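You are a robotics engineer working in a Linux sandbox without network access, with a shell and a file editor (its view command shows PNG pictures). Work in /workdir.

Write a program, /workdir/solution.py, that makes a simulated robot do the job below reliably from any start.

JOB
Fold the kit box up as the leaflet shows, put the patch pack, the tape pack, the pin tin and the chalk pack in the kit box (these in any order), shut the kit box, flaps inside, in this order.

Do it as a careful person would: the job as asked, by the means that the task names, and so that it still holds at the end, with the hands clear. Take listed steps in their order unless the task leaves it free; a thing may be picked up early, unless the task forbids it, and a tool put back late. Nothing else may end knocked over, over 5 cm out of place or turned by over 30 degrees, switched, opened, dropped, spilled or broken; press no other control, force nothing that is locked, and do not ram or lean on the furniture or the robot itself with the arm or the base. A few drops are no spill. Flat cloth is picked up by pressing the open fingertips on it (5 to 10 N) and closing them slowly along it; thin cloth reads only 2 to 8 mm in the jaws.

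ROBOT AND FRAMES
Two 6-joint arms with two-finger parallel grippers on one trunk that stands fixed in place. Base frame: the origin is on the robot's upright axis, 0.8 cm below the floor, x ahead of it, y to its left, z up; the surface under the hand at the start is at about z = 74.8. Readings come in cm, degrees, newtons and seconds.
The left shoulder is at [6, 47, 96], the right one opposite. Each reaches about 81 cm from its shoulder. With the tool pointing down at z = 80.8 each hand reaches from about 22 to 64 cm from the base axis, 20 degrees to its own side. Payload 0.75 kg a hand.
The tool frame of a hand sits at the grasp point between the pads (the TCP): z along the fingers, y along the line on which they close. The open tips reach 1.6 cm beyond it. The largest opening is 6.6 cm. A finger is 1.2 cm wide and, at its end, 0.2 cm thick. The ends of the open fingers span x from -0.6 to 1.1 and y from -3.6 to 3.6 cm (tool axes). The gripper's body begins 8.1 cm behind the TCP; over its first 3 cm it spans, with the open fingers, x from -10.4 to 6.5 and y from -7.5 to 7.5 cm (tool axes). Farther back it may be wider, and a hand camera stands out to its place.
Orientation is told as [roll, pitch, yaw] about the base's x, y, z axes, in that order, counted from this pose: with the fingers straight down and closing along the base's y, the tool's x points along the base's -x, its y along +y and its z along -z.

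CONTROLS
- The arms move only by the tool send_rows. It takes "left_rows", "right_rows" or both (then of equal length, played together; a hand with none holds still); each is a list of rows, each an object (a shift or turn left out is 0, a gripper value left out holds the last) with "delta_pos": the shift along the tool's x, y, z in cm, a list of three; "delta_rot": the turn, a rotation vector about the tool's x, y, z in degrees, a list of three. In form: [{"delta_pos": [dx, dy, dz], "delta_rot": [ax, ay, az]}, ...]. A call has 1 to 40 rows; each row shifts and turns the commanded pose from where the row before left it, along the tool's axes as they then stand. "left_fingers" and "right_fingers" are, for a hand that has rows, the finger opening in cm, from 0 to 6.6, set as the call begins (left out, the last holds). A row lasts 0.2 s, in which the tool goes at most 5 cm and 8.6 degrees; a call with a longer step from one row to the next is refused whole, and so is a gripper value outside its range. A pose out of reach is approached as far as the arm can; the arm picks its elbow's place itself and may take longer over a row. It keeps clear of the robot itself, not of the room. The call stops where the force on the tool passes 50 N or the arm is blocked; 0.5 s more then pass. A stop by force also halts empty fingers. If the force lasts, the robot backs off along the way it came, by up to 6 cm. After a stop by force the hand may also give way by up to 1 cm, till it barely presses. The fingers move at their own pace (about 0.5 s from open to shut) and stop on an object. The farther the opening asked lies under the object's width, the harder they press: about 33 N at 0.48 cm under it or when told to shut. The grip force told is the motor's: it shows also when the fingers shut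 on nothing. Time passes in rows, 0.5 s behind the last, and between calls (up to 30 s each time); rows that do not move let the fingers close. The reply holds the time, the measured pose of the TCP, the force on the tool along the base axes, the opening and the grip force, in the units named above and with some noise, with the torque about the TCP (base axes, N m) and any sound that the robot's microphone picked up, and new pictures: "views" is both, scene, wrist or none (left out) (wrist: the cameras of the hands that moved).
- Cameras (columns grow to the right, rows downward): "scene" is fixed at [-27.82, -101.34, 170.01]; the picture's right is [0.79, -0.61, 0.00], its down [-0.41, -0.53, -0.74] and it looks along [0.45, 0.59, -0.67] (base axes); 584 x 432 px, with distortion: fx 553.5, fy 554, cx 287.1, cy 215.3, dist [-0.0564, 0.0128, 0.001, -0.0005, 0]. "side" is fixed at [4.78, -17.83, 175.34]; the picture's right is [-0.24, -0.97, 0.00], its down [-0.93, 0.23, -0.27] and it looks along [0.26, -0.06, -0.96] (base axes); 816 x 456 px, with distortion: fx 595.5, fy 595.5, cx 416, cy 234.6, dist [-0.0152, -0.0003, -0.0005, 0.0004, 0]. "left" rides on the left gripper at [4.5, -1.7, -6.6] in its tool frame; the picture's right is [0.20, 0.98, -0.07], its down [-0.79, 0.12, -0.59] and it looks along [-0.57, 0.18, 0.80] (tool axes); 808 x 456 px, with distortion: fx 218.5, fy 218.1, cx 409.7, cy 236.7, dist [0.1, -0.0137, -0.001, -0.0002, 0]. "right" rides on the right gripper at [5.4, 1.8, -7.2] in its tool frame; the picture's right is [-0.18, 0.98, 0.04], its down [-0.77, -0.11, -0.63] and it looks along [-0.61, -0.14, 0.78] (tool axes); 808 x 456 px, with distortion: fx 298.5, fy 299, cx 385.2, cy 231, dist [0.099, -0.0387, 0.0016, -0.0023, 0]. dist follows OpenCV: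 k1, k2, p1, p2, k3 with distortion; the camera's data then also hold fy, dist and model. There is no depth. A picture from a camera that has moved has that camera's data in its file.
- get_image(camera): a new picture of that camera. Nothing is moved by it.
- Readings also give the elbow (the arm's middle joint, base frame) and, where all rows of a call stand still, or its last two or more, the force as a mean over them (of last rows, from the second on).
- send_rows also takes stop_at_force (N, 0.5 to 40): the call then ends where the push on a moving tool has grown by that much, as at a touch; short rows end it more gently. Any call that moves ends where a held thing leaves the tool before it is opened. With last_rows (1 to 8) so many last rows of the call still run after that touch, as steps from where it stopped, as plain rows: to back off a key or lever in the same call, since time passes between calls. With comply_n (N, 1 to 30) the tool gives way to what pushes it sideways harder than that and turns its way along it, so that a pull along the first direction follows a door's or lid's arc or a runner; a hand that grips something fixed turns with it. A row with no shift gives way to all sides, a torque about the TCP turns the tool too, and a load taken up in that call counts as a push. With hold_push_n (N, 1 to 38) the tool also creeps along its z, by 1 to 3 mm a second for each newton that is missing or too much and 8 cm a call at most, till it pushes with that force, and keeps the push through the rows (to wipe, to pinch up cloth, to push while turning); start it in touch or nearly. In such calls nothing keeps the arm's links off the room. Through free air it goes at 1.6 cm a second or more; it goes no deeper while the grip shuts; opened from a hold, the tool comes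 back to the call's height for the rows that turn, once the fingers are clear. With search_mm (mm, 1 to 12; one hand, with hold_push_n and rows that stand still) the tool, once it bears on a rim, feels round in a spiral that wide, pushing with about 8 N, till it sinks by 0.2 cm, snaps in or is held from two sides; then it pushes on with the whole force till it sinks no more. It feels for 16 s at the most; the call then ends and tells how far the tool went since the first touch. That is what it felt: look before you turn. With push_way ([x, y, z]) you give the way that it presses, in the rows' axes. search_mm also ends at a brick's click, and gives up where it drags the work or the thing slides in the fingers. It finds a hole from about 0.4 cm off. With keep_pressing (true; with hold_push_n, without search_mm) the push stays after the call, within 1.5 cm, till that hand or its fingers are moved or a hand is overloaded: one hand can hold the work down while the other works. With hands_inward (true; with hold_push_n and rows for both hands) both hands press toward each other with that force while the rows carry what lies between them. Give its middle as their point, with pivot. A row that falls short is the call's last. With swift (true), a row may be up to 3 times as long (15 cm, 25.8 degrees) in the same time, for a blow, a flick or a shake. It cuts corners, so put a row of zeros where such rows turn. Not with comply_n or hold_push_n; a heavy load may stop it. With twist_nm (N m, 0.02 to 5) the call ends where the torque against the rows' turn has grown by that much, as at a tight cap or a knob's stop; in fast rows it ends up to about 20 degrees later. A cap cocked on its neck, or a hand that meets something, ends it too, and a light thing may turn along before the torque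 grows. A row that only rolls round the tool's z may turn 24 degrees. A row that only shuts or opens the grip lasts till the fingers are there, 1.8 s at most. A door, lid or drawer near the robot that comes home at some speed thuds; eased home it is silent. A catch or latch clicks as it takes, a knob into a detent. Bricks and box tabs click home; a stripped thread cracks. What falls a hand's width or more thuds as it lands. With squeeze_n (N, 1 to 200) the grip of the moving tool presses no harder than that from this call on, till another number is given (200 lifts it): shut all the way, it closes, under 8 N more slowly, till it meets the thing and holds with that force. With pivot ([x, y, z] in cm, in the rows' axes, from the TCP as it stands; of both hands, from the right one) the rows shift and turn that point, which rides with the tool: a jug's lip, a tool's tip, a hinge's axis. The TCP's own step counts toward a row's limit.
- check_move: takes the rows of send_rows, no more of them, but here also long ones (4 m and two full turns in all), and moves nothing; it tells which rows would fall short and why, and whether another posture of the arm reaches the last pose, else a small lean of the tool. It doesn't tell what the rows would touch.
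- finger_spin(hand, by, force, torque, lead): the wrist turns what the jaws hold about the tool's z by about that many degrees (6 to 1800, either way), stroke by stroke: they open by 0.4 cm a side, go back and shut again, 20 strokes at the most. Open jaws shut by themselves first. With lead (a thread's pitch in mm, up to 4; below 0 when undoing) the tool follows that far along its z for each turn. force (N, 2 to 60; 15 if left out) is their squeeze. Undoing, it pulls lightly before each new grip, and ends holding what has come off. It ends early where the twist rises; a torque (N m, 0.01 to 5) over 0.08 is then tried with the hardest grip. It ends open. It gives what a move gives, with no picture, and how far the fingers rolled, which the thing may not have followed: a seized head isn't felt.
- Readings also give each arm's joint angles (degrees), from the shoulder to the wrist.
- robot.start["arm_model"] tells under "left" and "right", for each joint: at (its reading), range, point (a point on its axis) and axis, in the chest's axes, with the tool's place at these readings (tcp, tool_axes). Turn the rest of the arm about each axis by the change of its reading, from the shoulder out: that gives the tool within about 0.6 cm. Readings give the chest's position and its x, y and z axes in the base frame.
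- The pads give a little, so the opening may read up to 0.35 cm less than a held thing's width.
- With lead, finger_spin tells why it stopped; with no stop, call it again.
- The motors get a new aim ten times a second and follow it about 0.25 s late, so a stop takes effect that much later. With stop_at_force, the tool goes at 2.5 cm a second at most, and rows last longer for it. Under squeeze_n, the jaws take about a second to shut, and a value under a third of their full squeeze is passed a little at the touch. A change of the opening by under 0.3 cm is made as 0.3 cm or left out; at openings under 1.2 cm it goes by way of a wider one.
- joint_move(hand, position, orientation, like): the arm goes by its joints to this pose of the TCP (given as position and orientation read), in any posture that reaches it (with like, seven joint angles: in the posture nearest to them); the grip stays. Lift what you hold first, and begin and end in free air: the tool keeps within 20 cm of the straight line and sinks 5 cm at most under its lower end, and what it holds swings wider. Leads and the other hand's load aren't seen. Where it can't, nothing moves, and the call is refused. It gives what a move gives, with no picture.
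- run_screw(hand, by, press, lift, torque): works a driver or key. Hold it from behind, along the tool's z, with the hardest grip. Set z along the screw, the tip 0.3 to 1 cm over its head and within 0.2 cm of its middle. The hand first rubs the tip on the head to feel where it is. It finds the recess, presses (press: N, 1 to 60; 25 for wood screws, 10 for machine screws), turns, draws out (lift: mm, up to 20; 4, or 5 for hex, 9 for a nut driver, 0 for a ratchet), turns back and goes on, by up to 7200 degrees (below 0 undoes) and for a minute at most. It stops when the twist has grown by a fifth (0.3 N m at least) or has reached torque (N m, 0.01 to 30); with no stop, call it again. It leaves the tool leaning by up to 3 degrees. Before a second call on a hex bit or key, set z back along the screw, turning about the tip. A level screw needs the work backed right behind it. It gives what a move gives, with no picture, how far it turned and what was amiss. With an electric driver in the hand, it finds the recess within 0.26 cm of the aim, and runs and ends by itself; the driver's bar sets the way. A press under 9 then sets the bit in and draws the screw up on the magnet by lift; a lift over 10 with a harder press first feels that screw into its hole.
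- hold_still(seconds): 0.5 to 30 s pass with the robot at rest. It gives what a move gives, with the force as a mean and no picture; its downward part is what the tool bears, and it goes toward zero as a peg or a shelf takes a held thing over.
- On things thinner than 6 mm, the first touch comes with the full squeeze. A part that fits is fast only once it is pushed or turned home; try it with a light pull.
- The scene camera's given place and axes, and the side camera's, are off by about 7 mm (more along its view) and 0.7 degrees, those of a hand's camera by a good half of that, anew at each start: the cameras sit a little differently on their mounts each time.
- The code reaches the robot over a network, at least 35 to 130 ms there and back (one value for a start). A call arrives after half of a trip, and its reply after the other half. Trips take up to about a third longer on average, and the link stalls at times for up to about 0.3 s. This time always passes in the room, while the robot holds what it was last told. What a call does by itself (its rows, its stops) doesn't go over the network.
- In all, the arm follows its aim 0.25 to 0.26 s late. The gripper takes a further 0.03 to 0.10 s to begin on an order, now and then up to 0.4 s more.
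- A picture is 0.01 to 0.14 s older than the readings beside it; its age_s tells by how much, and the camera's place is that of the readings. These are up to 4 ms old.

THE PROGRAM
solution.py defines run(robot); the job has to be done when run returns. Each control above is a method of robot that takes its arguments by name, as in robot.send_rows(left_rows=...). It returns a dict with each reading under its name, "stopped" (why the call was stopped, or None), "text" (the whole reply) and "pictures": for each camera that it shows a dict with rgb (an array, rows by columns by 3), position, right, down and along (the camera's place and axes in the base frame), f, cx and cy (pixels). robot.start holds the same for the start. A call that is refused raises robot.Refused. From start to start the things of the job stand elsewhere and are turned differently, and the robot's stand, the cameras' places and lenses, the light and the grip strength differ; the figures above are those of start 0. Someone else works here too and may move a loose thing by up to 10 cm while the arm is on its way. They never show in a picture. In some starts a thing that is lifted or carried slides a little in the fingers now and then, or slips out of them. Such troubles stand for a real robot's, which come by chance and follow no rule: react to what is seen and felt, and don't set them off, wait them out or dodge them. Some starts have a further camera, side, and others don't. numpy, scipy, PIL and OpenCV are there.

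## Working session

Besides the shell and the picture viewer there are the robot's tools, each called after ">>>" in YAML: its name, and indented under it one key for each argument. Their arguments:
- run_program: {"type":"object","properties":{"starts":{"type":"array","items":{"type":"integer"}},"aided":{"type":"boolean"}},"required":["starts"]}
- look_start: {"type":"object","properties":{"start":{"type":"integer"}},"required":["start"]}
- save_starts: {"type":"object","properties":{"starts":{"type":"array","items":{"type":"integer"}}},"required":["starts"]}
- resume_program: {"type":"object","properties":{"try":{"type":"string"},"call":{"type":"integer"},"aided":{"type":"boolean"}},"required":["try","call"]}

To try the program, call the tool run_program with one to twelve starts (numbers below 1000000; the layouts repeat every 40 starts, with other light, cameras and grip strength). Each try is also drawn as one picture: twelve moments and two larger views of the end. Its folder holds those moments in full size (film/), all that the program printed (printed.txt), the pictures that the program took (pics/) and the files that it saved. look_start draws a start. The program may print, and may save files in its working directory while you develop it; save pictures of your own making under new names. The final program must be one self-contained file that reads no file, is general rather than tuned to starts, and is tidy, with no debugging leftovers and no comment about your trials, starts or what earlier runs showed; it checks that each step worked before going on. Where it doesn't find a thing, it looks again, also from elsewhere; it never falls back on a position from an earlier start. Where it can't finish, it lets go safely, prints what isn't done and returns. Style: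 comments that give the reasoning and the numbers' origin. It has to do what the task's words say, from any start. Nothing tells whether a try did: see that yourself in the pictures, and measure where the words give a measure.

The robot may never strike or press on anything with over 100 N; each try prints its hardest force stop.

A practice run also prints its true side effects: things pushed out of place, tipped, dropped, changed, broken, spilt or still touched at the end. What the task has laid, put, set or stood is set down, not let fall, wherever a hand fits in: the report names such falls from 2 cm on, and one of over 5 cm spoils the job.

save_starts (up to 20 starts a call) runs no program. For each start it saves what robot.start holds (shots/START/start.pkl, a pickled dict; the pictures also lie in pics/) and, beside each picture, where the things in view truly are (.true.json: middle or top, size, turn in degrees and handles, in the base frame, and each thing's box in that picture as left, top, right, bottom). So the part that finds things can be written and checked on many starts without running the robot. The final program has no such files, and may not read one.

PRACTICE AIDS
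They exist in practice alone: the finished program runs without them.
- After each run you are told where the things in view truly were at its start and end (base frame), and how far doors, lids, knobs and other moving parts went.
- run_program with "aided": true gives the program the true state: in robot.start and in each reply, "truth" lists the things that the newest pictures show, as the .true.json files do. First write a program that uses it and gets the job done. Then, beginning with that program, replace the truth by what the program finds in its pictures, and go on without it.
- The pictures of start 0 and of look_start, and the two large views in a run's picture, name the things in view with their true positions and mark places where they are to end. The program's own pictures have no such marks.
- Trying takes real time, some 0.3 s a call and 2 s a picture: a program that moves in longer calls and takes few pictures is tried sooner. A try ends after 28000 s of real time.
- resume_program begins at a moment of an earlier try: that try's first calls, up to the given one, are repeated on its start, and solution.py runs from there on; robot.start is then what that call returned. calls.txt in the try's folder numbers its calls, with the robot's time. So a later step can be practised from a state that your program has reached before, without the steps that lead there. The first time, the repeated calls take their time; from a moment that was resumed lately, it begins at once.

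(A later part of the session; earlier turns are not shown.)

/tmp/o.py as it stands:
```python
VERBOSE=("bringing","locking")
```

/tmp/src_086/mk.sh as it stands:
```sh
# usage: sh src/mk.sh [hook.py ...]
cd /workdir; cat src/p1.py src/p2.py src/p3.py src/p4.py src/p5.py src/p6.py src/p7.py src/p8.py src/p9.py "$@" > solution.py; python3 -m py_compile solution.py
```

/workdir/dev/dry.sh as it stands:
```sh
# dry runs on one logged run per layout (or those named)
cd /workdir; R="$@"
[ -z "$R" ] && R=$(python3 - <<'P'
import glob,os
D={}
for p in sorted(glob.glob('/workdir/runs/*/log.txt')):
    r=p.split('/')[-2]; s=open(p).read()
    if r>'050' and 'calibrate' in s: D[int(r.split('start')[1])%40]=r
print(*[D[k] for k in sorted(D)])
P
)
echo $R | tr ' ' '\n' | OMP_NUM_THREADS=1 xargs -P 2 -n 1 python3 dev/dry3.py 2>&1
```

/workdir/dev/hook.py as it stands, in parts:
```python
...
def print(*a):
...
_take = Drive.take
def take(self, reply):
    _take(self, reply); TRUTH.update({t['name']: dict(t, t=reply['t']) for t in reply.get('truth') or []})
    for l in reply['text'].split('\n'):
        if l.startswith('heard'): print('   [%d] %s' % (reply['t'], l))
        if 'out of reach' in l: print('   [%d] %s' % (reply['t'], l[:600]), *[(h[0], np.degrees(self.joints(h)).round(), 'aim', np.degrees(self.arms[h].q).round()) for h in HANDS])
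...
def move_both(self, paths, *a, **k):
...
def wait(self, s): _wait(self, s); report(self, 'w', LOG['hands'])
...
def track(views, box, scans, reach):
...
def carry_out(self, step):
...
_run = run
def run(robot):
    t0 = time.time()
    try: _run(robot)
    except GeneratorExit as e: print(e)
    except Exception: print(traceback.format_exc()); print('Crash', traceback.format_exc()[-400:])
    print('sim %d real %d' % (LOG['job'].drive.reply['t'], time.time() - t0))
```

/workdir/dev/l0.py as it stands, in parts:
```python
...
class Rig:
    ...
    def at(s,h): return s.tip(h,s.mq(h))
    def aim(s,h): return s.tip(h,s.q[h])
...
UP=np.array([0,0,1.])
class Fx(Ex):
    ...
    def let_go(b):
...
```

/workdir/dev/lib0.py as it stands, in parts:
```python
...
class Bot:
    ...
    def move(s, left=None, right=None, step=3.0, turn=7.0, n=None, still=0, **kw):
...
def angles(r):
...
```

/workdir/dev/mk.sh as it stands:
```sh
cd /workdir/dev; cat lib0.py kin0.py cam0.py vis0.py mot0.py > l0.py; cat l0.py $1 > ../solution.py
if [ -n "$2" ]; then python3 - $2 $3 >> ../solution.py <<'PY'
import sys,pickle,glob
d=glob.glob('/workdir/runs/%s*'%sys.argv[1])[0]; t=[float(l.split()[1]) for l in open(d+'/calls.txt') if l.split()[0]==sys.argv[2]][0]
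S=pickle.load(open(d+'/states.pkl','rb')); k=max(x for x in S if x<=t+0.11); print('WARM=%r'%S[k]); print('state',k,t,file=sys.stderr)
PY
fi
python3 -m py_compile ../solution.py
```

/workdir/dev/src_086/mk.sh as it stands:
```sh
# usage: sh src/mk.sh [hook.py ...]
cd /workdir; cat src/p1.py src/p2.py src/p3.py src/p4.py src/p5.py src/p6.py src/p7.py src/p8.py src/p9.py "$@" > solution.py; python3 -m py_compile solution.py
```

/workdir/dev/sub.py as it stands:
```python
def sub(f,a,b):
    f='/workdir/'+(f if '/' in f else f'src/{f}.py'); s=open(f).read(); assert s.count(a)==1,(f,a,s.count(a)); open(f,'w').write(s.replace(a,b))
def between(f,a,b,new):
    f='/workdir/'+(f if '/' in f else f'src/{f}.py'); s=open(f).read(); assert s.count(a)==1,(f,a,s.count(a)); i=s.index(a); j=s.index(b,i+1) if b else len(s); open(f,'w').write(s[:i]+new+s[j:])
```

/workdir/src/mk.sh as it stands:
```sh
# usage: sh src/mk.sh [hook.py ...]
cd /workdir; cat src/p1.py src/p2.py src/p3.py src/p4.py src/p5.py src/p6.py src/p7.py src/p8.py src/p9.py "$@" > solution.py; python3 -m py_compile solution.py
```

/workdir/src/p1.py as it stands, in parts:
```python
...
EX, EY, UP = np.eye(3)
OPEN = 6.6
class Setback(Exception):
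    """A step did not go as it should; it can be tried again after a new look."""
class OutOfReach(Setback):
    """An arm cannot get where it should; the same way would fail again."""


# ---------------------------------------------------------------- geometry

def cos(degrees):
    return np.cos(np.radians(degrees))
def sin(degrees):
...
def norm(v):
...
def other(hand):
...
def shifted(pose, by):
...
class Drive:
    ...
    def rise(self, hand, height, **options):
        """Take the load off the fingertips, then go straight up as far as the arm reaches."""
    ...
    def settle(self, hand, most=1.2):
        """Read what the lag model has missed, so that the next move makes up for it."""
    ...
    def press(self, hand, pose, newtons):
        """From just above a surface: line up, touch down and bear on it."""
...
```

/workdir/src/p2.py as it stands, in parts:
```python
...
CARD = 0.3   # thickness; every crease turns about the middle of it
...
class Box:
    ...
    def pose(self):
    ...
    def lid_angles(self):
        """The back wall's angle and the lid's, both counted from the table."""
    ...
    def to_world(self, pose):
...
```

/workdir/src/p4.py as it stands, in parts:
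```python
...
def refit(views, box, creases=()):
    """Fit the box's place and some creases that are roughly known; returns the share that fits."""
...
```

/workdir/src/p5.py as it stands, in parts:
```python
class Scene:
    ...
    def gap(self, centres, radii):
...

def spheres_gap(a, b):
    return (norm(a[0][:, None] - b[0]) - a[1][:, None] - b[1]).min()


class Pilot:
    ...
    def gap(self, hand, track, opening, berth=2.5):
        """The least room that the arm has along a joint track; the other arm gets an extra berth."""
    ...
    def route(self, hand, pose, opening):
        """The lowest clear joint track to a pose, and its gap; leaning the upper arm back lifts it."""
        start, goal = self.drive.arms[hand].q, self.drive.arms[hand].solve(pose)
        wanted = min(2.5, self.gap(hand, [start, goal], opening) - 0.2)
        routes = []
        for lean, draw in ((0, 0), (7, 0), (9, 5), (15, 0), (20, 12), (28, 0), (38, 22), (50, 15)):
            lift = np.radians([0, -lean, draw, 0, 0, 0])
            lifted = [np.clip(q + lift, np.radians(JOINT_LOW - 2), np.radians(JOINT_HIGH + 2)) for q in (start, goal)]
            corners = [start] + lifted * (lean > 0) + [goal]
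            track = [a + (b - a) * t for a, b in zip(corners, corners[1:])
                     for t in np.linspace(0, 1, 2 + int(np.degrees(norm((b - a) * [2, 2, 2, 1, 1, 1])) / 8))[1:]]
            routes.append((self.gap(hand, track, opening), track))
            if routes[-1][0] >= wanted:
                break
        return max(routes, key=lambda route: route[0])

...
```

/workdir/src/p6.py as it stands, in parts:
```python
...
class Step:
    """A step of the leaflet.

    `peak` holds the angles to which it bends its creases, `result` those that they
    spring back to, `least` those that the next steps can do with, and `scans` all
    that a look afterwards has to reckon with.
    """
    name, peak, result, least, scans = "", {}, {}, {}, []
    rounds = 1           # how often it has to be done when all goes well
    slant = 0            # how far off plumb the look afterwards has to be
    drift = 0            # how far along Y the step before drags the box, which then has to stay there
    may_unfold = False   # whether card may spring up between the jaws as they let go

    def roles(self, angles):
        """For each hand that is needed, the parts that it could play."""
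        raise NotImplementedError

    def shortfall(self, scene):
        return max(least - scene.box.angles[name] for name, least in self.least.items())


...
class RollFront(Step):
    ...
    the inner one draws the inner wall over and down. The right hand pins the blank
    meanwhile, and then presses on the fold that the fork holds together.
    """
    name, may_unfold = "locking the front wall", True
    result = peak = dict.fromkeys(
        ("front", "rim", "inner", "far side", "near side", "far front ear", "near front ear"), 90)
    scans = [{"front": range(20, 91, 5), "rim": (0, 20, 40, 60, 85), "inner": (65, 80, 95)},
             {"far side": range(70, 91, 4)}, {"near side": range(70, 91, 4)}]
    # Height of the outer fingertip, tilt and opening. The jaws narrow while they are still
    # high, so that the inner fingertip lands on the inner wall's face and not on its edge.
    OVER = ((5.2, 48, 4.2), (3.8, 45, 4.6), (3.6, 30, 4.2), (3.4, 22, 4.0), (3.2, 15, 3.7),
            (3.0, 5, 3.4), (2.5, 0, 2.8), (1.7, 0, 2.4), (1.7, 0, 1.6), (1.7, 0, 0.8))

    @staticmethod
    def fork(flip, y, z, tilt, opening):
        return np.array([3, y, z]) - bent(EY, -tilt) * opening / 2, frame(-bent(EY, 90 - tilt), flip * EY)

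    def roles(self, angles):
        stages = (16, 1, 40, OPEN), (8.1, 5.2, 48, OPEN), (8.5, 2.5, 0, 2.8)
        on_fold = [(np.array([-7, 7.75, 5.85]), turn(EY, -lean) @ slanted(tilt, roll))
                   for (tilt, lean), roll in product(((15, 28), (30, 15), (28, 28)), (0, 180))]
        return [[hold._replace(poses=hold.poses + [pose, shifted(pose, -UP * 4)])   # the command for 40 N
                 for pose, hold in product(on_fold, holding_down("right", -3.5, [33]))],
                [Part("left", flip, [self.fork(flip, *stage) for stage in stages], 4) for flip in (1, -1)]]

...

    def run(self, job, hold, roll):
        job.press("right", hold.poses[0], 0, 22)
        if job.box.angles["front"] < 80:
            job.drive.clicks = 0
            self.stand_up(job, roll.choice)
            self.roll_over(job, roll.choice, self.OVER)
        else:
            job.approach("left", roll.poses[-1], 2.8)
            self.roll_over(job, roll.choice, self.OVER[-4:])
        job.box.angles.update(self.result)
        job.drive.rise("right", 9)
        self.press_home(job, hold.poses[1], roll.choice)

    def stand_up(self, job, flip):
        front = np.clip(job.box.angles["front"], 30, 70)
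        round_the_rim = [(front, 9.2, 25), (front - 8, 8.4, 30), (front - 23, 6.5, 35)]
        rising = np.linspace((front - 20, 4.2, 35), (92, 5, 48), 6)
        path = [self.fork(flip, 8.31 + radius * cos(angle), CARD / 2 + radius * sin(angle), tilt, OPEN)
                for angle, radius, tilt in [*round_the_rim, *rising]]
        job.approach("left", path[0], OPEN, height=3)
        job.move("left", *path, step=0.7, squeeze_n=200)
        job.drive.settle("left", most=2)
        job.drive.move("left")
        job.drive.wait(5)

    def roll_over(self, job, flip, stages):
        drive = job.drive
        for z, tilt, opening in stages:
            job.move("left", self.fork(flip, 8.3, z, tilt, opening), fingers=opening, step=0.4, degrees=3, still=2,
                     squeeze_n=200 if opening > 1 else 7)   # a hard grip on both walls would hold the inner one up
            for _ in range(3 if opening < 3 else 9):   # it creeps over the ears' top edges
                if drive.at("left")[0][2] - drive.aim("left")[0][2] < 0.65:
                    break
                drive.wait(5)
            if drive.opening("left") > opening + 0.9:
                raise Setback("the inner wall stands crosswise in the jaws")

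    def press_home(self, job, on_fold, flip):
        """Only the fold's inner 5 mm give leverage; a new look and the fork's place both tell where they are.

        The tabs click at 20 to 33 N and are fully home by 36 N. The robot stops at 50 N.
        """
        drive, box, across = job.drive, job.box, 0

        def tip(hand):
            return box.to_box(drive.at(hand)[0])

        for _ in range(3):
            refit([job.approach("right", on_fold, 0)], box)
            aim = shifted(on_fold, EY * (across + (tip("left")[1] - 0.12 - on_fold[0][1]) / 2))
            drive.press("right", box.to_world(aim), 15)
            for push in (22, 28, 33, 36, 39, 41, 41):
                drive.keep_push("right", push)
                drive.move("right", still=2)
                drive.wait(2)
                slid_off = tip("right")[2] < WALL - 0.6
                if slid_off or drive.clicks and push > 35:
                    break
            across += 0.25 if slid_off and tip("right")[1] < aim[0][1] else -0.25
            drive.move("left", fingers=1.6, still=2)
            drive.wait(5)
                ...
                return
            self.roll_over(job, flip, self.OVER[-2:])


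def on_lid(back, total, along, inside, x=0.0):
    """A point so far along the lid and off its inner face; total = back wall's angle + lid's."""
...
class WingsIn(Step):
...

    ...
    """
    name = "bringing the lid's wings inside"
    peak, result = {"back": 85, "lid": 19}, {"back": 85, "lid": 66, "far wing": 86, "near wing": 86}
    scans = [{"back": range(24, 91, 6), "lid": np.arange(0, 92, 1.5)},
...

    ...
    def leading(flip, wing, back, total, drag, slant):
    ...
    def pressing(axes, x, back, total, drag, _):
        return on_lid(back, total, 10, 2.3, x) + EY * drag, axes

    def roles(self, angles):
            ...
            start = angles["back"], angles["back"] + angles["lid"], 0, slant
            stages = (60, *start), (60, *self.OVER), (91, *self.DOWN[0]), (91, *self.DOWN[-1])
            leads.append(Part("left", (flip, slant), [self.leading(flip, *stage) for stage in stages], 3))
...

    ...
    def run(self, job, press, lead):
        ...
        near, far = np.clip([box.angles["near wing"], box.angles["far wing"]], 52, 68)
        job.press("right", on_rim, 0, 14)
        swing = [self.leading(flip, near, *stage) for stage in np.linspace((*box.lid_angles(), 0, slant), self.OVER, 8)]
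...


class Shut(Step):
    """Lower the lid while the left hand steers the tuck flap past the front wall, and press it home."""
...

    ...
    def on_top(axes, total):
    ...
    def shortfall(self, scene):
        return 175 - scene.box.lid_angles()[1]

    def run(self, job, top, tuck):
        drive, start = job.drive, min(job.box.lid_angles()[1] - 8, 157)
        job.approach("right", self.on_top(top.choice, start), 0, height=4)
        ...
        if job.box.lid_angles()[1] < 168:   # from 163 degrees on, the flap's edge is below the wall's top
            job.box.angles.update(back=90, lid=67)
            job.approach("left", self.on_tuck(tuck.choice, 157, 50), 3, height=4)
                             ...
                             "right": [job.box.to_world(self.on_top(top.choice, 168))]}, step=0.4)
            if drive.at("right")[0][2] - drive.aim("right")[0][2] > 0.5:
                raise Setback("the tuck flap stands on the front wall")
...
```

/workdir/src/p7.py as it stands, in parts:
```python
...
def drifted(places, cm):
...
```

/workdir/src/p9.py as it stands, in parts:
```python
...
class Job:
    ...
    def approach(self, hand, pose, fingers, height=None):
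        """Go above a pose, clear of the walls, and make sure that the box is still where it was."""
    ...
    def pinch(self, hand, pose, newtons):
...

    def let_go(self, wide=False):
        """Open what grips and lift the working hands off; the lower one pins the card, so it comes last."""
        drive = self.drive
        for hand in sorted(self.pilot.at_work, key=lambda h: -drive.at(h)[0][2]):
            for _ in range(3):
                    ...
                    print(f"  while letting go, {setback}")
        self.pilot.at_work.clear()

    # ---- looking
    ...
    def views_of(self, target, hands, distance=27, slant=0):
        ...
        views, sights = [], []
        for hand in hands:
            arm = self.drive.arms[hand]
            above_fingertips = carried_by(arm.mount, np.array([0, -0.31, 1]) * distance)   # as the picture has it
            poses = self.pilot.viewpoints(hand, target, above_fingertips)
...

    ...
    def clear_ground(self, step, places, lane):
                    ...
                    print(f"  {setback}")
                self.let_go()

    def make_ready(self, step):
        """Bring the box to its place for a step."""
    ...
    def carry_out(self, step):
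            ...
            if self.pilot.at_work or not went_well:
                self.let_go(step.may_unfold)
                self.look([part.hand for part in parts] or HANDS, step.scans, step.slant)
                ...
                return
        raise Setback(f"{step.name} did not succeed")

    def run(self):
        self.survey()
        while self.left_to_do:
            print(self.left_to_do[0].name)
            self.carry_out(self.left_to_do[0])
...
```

```bash
cd /workdir; cp -r src dev/src_091; cat > /tmp/e.py <<'E'
import sys; sys.path.insert(0,'/workdir/dev')
from sub import *
sub('p1','''    """An arm cannot get where it should; the same way would fail again."""
''','''    """An arm cannot get where it should; the same way would fail again."""


class Undone(Exception):
    """The card has sprung back, so that the step before has to be done again."""
''')
sub('p5','''def spheres_gap(a, b):
    return (norm(a[0][:, None] - b[0]) - a[1][:, None] - b[1]).min()
''','''def spheres_gap(a, b):
    """Room between two arms. The robot keeps its thick parts 1.5 cm farther apart than its thin ones."""
    return (cdist(a[0], b[0]) - 1.35 * (a[1][:, None] + b[1])).min() + 1
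''')
sub('p5','''        """The lowest clear joint track to a pose, and its gap; leaning the upper arm back lifts it."""''',
'''        """The lowest clear joint track to a pose, and its gap.

        Leaning the upper arm back lifts the track. The wrist rolls on the way, or else at the outset.
        """''')
sub('p5','''        for lean, draw in ((0, 0), (7, 0), (9, 5), (15, 0), (20, 12), (28, 0), (38, 22), (50, 15)):
''','''        lifts = (7, 0), (9, 5), (15, 0), (20, 12), (28, 0), (38, 22), (50, 15)
        for (lean, draw), roll in [((0, 0), start[5]), *product(lifts, (start[5], goal[5]))]:
''')
sub('p5','''            corners = [start] + lifted''','''            lifted[0][5] = roll
            corners = [start] + lifted''')
sub('p6','''    may_unfold = False   # whether card may spring up between the jaws as they let go
''','''    may_unfold = False   # whether card may spring up between the jaws as they let go
    stays = None         # the hand that keeps hold till the next step takes over
''')
sub('p6','shifted(pose, -UP * 4)])   # the command for 40 N','shifted(pose, (-1.5, 0, -4))])   # the command for 40 N')
between('p6','''    def run(self, job, hold, roll):''','''    def press_home(''','''    def run(self, job, hold, roll):
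        box, drive = job.box, job.drive
        again = int(box.angles["rim"] + box.angles["inner"] > 85)   # the outer finger would ride up on a bent rim
        if box.angles["front"] < 80:
            drive.clicks = 0
        job.press("right", hold.poses[0], 0, 22)
        self.stand_up(job, roll.choice, self.OVER[again][0] - 0.2)
        try:
            self.roll_over(job, roll.choice, self.OVER[again:])
            box.angles.update(self.result)
            drive.rise("right", 9)
            self.press_home(job, hold.poses[1], roll.choice)
        finally:
            if not drive.clicks:
                box.angles.update(self.UNLOCKED)

    def stand_up(self, job, flip, height):
        front = np.clip(job.box.angles["front"], 30, 60)
        round_the_rim = [(front, 9.2, 25), (front - 8, 8.4, 30), (front - 23, 6.5, 35)]
        rising = np.linspace((front - 20, 4.2, 35), (92, height, 48), 6)
        path = [self.fork(flip, 8.31 + radius * cos(angle), CARD / 2 + radius * sin(angle), tilt, OPEN)
                for angle, radius, tilt in [*round_the_rim, *rising]]
        job.approach("left", path[0], OPEN, height=3)
        job.move("left", *path, step=0.7)
        job.drive.settle("left", most=2)
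        job.drive.move("left")
        job.drive.wait(5)

    def roll_over(self, job, flip, stages):
        drive = job.drive
        for z, tilt, opening in stages:
            job.move("left", self.fork(flip, 8.3, z, tilt, opening), fingers=opening, squeeze_n=200,
                     step=0.4, degrees=3, still=2)
            for _ in range(3 if opening < 3 else 9):   # it creeps over the ears' top edges
                if drive.held_up("left") > 0.65:
                    drive.wait(5)
            if drive.opening("left") > opening + 0.9 or drive.held_up("left") > 2.2:
                raise Setback("the inner wall is stuck")

''')
sub('p6','''    # Height of the outer fingertip, tilt and opening.''','''    UNLOCKED = {"front": 51, "rim": 30, "inner": 75, "far side": 83, "near side": 83}   # as it springs back
    # Height of the outer fingertip, tilt and opening.''')
sub('p6','''        The tabs click at 20 to 33 N and are fully home by 36 N. The robot stops at 50 N.
''','''        If the fork holds lightly, the tabs click at 20 to 33 N and are home by 36 N. The robot stops at 50 N.
''')
sub('p6','''            refit([job.approach("right", on_fold, 0)], box)
''','''            drive.move("left", squeeze_n=8)
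            refit([job.approach("right", on_fold, 0)], box)
''')
sub('p6','''            self.roll_over(job, flip, self.OVER[-2:])
''','''            self.roll_over(job, flip, self.OVER[-2:])
        raise Setback("the tabs did not click")
''')
sub('p1','''    def take(self, reply):''','''    def held_up(self, hand):
        return self.at(hand)[0][2] - self.aim(hand)[0][2]

    def take(self, reply):''')
between('p6','''    name = "bringing the lid's wings inside"''','''    peak, result = {"back": 85''','''    name, stays = "bringing the lid's wings inside", "left"   # smooth wings would slide out again
''')
sub('p6','on_lid(back, total, 10, 2.3, x) + EY * drag','on_lid(back, total, 10.3, 2.6, x) + EY * drag')
sub('p6','(91, *self.DOWN[0]), (91, *self.DOWN[-1])','(104, *self.DOWN[1]), (104, *self.DOWN[-1])')
between('p6','''        job.press("right", on_rim, 0, 14)''','''class Shut(Step)''','''        back, total = box.lid_angles()
        start = back, total, 0, np.interp(total, (47, self.OVER[1]), (slant, self.OVER[3]))
        swing = [self.leading(flip, near, *stage) for stage in np.linspace(start, self.OVER, 8)]

        def together(stages, wing, newtons):
            drive.arms["right"].force = box.pose()[1] @ -EX * newtons
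            drive.move_both({"left": [box.to_world(self.leading(flip, wing, *stage)) for stage in stages],
                             "right": [box.to_world(self.pressing(press.choice, 8.2, *stage)) for stage in stages]},
                            step=0.5, degrees=3)

        job.press("right", on_rim, 0, 14)
        job.approach("left", swing[0], 4, height=6)
        job.pinch("left", swing[0], 16)
        job.move("left", *swing, step=1)
        drive.rise("right", 1.5)
        job.move("right", *to_the_wing, self.pressing(press.choice, 8.6 + 3 * cos(far), *self.OVER))
        together(self.DOWN[:1], 85, 0)
        for squeeze in ((98, 4.5), (104, 6.5)):   # side walls that lean in let a wing pass only if it is past square
            together(self.DOWN[1:-1], *squeeze)
            if drive.held_up("left") < 1.5:
                break
        else:
            together(self.DOWN[1::-1], 85, 0)
            raise Setback("a wing stands on its side wall")
        together(self.DOWN[-1:], *squeeze)
        together(self.DOWN[-1:], 90, 0)
        drive.move("right", shifted(drive.aim("right"), box.pose()[1] @ EX * 3.3))
        box.place = drifted(box.place, Shut.drift)


''')
between('p6','''        drive, start = job.drive, min(job.box.lid_angles()[1] - 8, 157)''','''            job.box.angles.update(back=90, lid=67)''','''        drive, start = job.drive, job.box.lid_angles()[1]
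        if start < 125:
            raise Undone("the wings have slid out")
        job.approach("right", self.on_top(top.choice, start - 8), 0, height=4)
        job.move("right", self.on_top(top.choice, start - 8), self.on_top(top.choice, start + 2), step=0.5)
        if "left" in job.pilot.at_work:
            loose = shifted(drive.aim("left"), job.box.pose()[1] @ EX * -0.6)   # the inner finger has no room to open
            drive.move("left", loose, fingers=1.5, still=2)
            drive.move("left", shifted(loose, -loose[1][:, 2] * 7), step=1)
        if start < 168:   # from 163 degrees on, the flap's edge is below the wall's top
            job.move("right", self.on_top(top.choice, 157), step=0.5)
''')
sub('p6','''if drive.at("right")[0][2] - drive.aim("right")[0][2] > 0.5:''','''if drive.held_up("right") > 0.5:''')
sub('p6','return 175 - scene.box.lid_angles()[1]','return 177 - scene.box.lid_angles()[1]')
sub('p9','''    def let_go(self, wide=False):''','''    def let_go(self, wide=False, but=None):''')
sub('p9','''sorted(self.pilot.at_work, key''','''sorted(self.pilot.at_work - {but}, key''')
sub('p9','''        self.pilot.at_work.clear()
''','''        self.pilot.at_work &= {but}
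''')
sub('p9','''        for hand in hands:
            arm = self.drive.arms[hand]
''','''        for hand in (other(hand) if hand in self.pilot.at_work else hand for hand in hands):
            arm = self.drive.arms[hand]
''')
sub('p9','''self.let_go(step.may_unfold)''','''self.let_go(step.may_unfold, but=step.stays if went_well else None)''')
sub('p9','''                return
        raise Setback(f"{step.name} did''','''                return
            self.let_go()
        raise Setback(f"{step.name} did''')
between('p9','''        while self.left_to_do:
            print''','''

def run(robot)''','''        lapses = 0
        while self.left_to_do:
            print(self.left_to_do[0].name)
            try:
                self.carry_out(self.left_to_do[0])
                last = self.left_to_do.pop(0)
            except Undone:
                lapses += 1
                self.left_to_do.insert(0, last)
                if lapses > 3:
                    raise
''')
E
python3 /tmp/e.py; sh src/mk.sh; timeout 570 sh dev/dry.sh 091_start136 091_start174 091_start185 091_start193 091_start171 091_start160 063_start125 063_start138
```

```text
174 t1393 cpu31 <nesi>ch:L2>56,19 M(44,-24,-7) <baea>pa:L3>30,33 ta:L5>60,29 M(40,0,0) <newi>M(46,2,-7) <thtu>M(38,2,15) <tapa>L2 <piti>L2 <papa>L2 <chpa>L1 <wiin>M(38,-10,-30) <thli>
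136 t1357 cpu32 <thin>pi:L2>32,23 pa:L6>34,49 M(34,-10,22) <frea>ch:L4>38,19 M(40,-4,-7) <newi>M(44,-4,-15) <thli>M(38,2,15) <tapa>L1 <piti>L2 <papa>L3 <chpa>L2 <wiin>M(36,-10,-30) <thli>
185 t1355 cpu30 <nesi>ta:L19>42,37 <thin>pa:L3>44,21 pi:L4>32,23 M(32,-10,15) <frea>M(40,-2,-7) <thli>M(36,0,15) <tapa>L3 <piti>L2 <papa>L2 <chpa>L2 <wiin>M(36,-10,-30) <thli>
193 t1415 cpu33 <nesi>M(40,-24,-7) <baea>pa:L3>30,25 pi:L3>32,33 ta:L7>40,37 M(38,2,0) <frwa>M(40,-2,-7) <newi>M(46,2,-22) <thli>M(30,-2,0) <tapa>L2 <piti>L2 <papa>L3 <chpa>L2 <wiin>M(36,-10,-30) <thli>
171 t1465 cpu34 <nesi>ta:L9>40,33 <fasi>M(42,-24,-15) <baea>pa:L6>40,45 ch:L7>36,59 M(38,-4,7) <frwa>pi:L11>44,59 M(38,8,15) <newi>M(38,8,0) <thtu>M(38,2,15) <tapa>L2 <piti>L4 <papa>L2 <chpa>L2 <wiin>M(36,-10,-30) <thli>
160 t1474 cpu37 <fasi>ta:R11>44,5 pa:R15>32,15 <nesi>M(40,-32,-15) <baea>pi:L3>34,27 ta:L7>38,35 ch:L7>42,49 M(34,-8,15) <frea>pa:L6>44,59 M(38,2,0) <thli>M(38,2,15) <tapa>L2 <piti>L2 <papa>L2 <chpa>L2 <wiin>M(34,-10,-22) <thli>
125 t1322 cpu28 <fasi>ch:L3>56,21 <thin>M(36,-10,30) <frea>pa:L2>48,23 M(42,0,-7) <thli>M(38,2,15) <tapa>L1 <piti>L2 <papa>L1 <chpa>L1 <wiin>M(36,-10,-30) <thli>
138 t1419 cpu33 <fasi>ta:R12>28,5 <nesi>M(38,-28,-7) <baea>ch:L4>44,33 pa:L4>34,35 ta:L9>42,57 M(38,0,-7) <newi>M(38,6,0) <thtu>M(30,-2,0) <tapa>L2 <piti>L2 <papa>L3 <chpa>L2 <wiin>M(36,-8,-30) <thli>
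```

```bash
cd /workdir; printf 'VERBOSE=("bringing","shutting","locking")\nFINE=("bringing",)\n' > /tmp/o.py; sh src/mk.sh /tmp/o.py dev/hook.py
```

```text
(no output)
```

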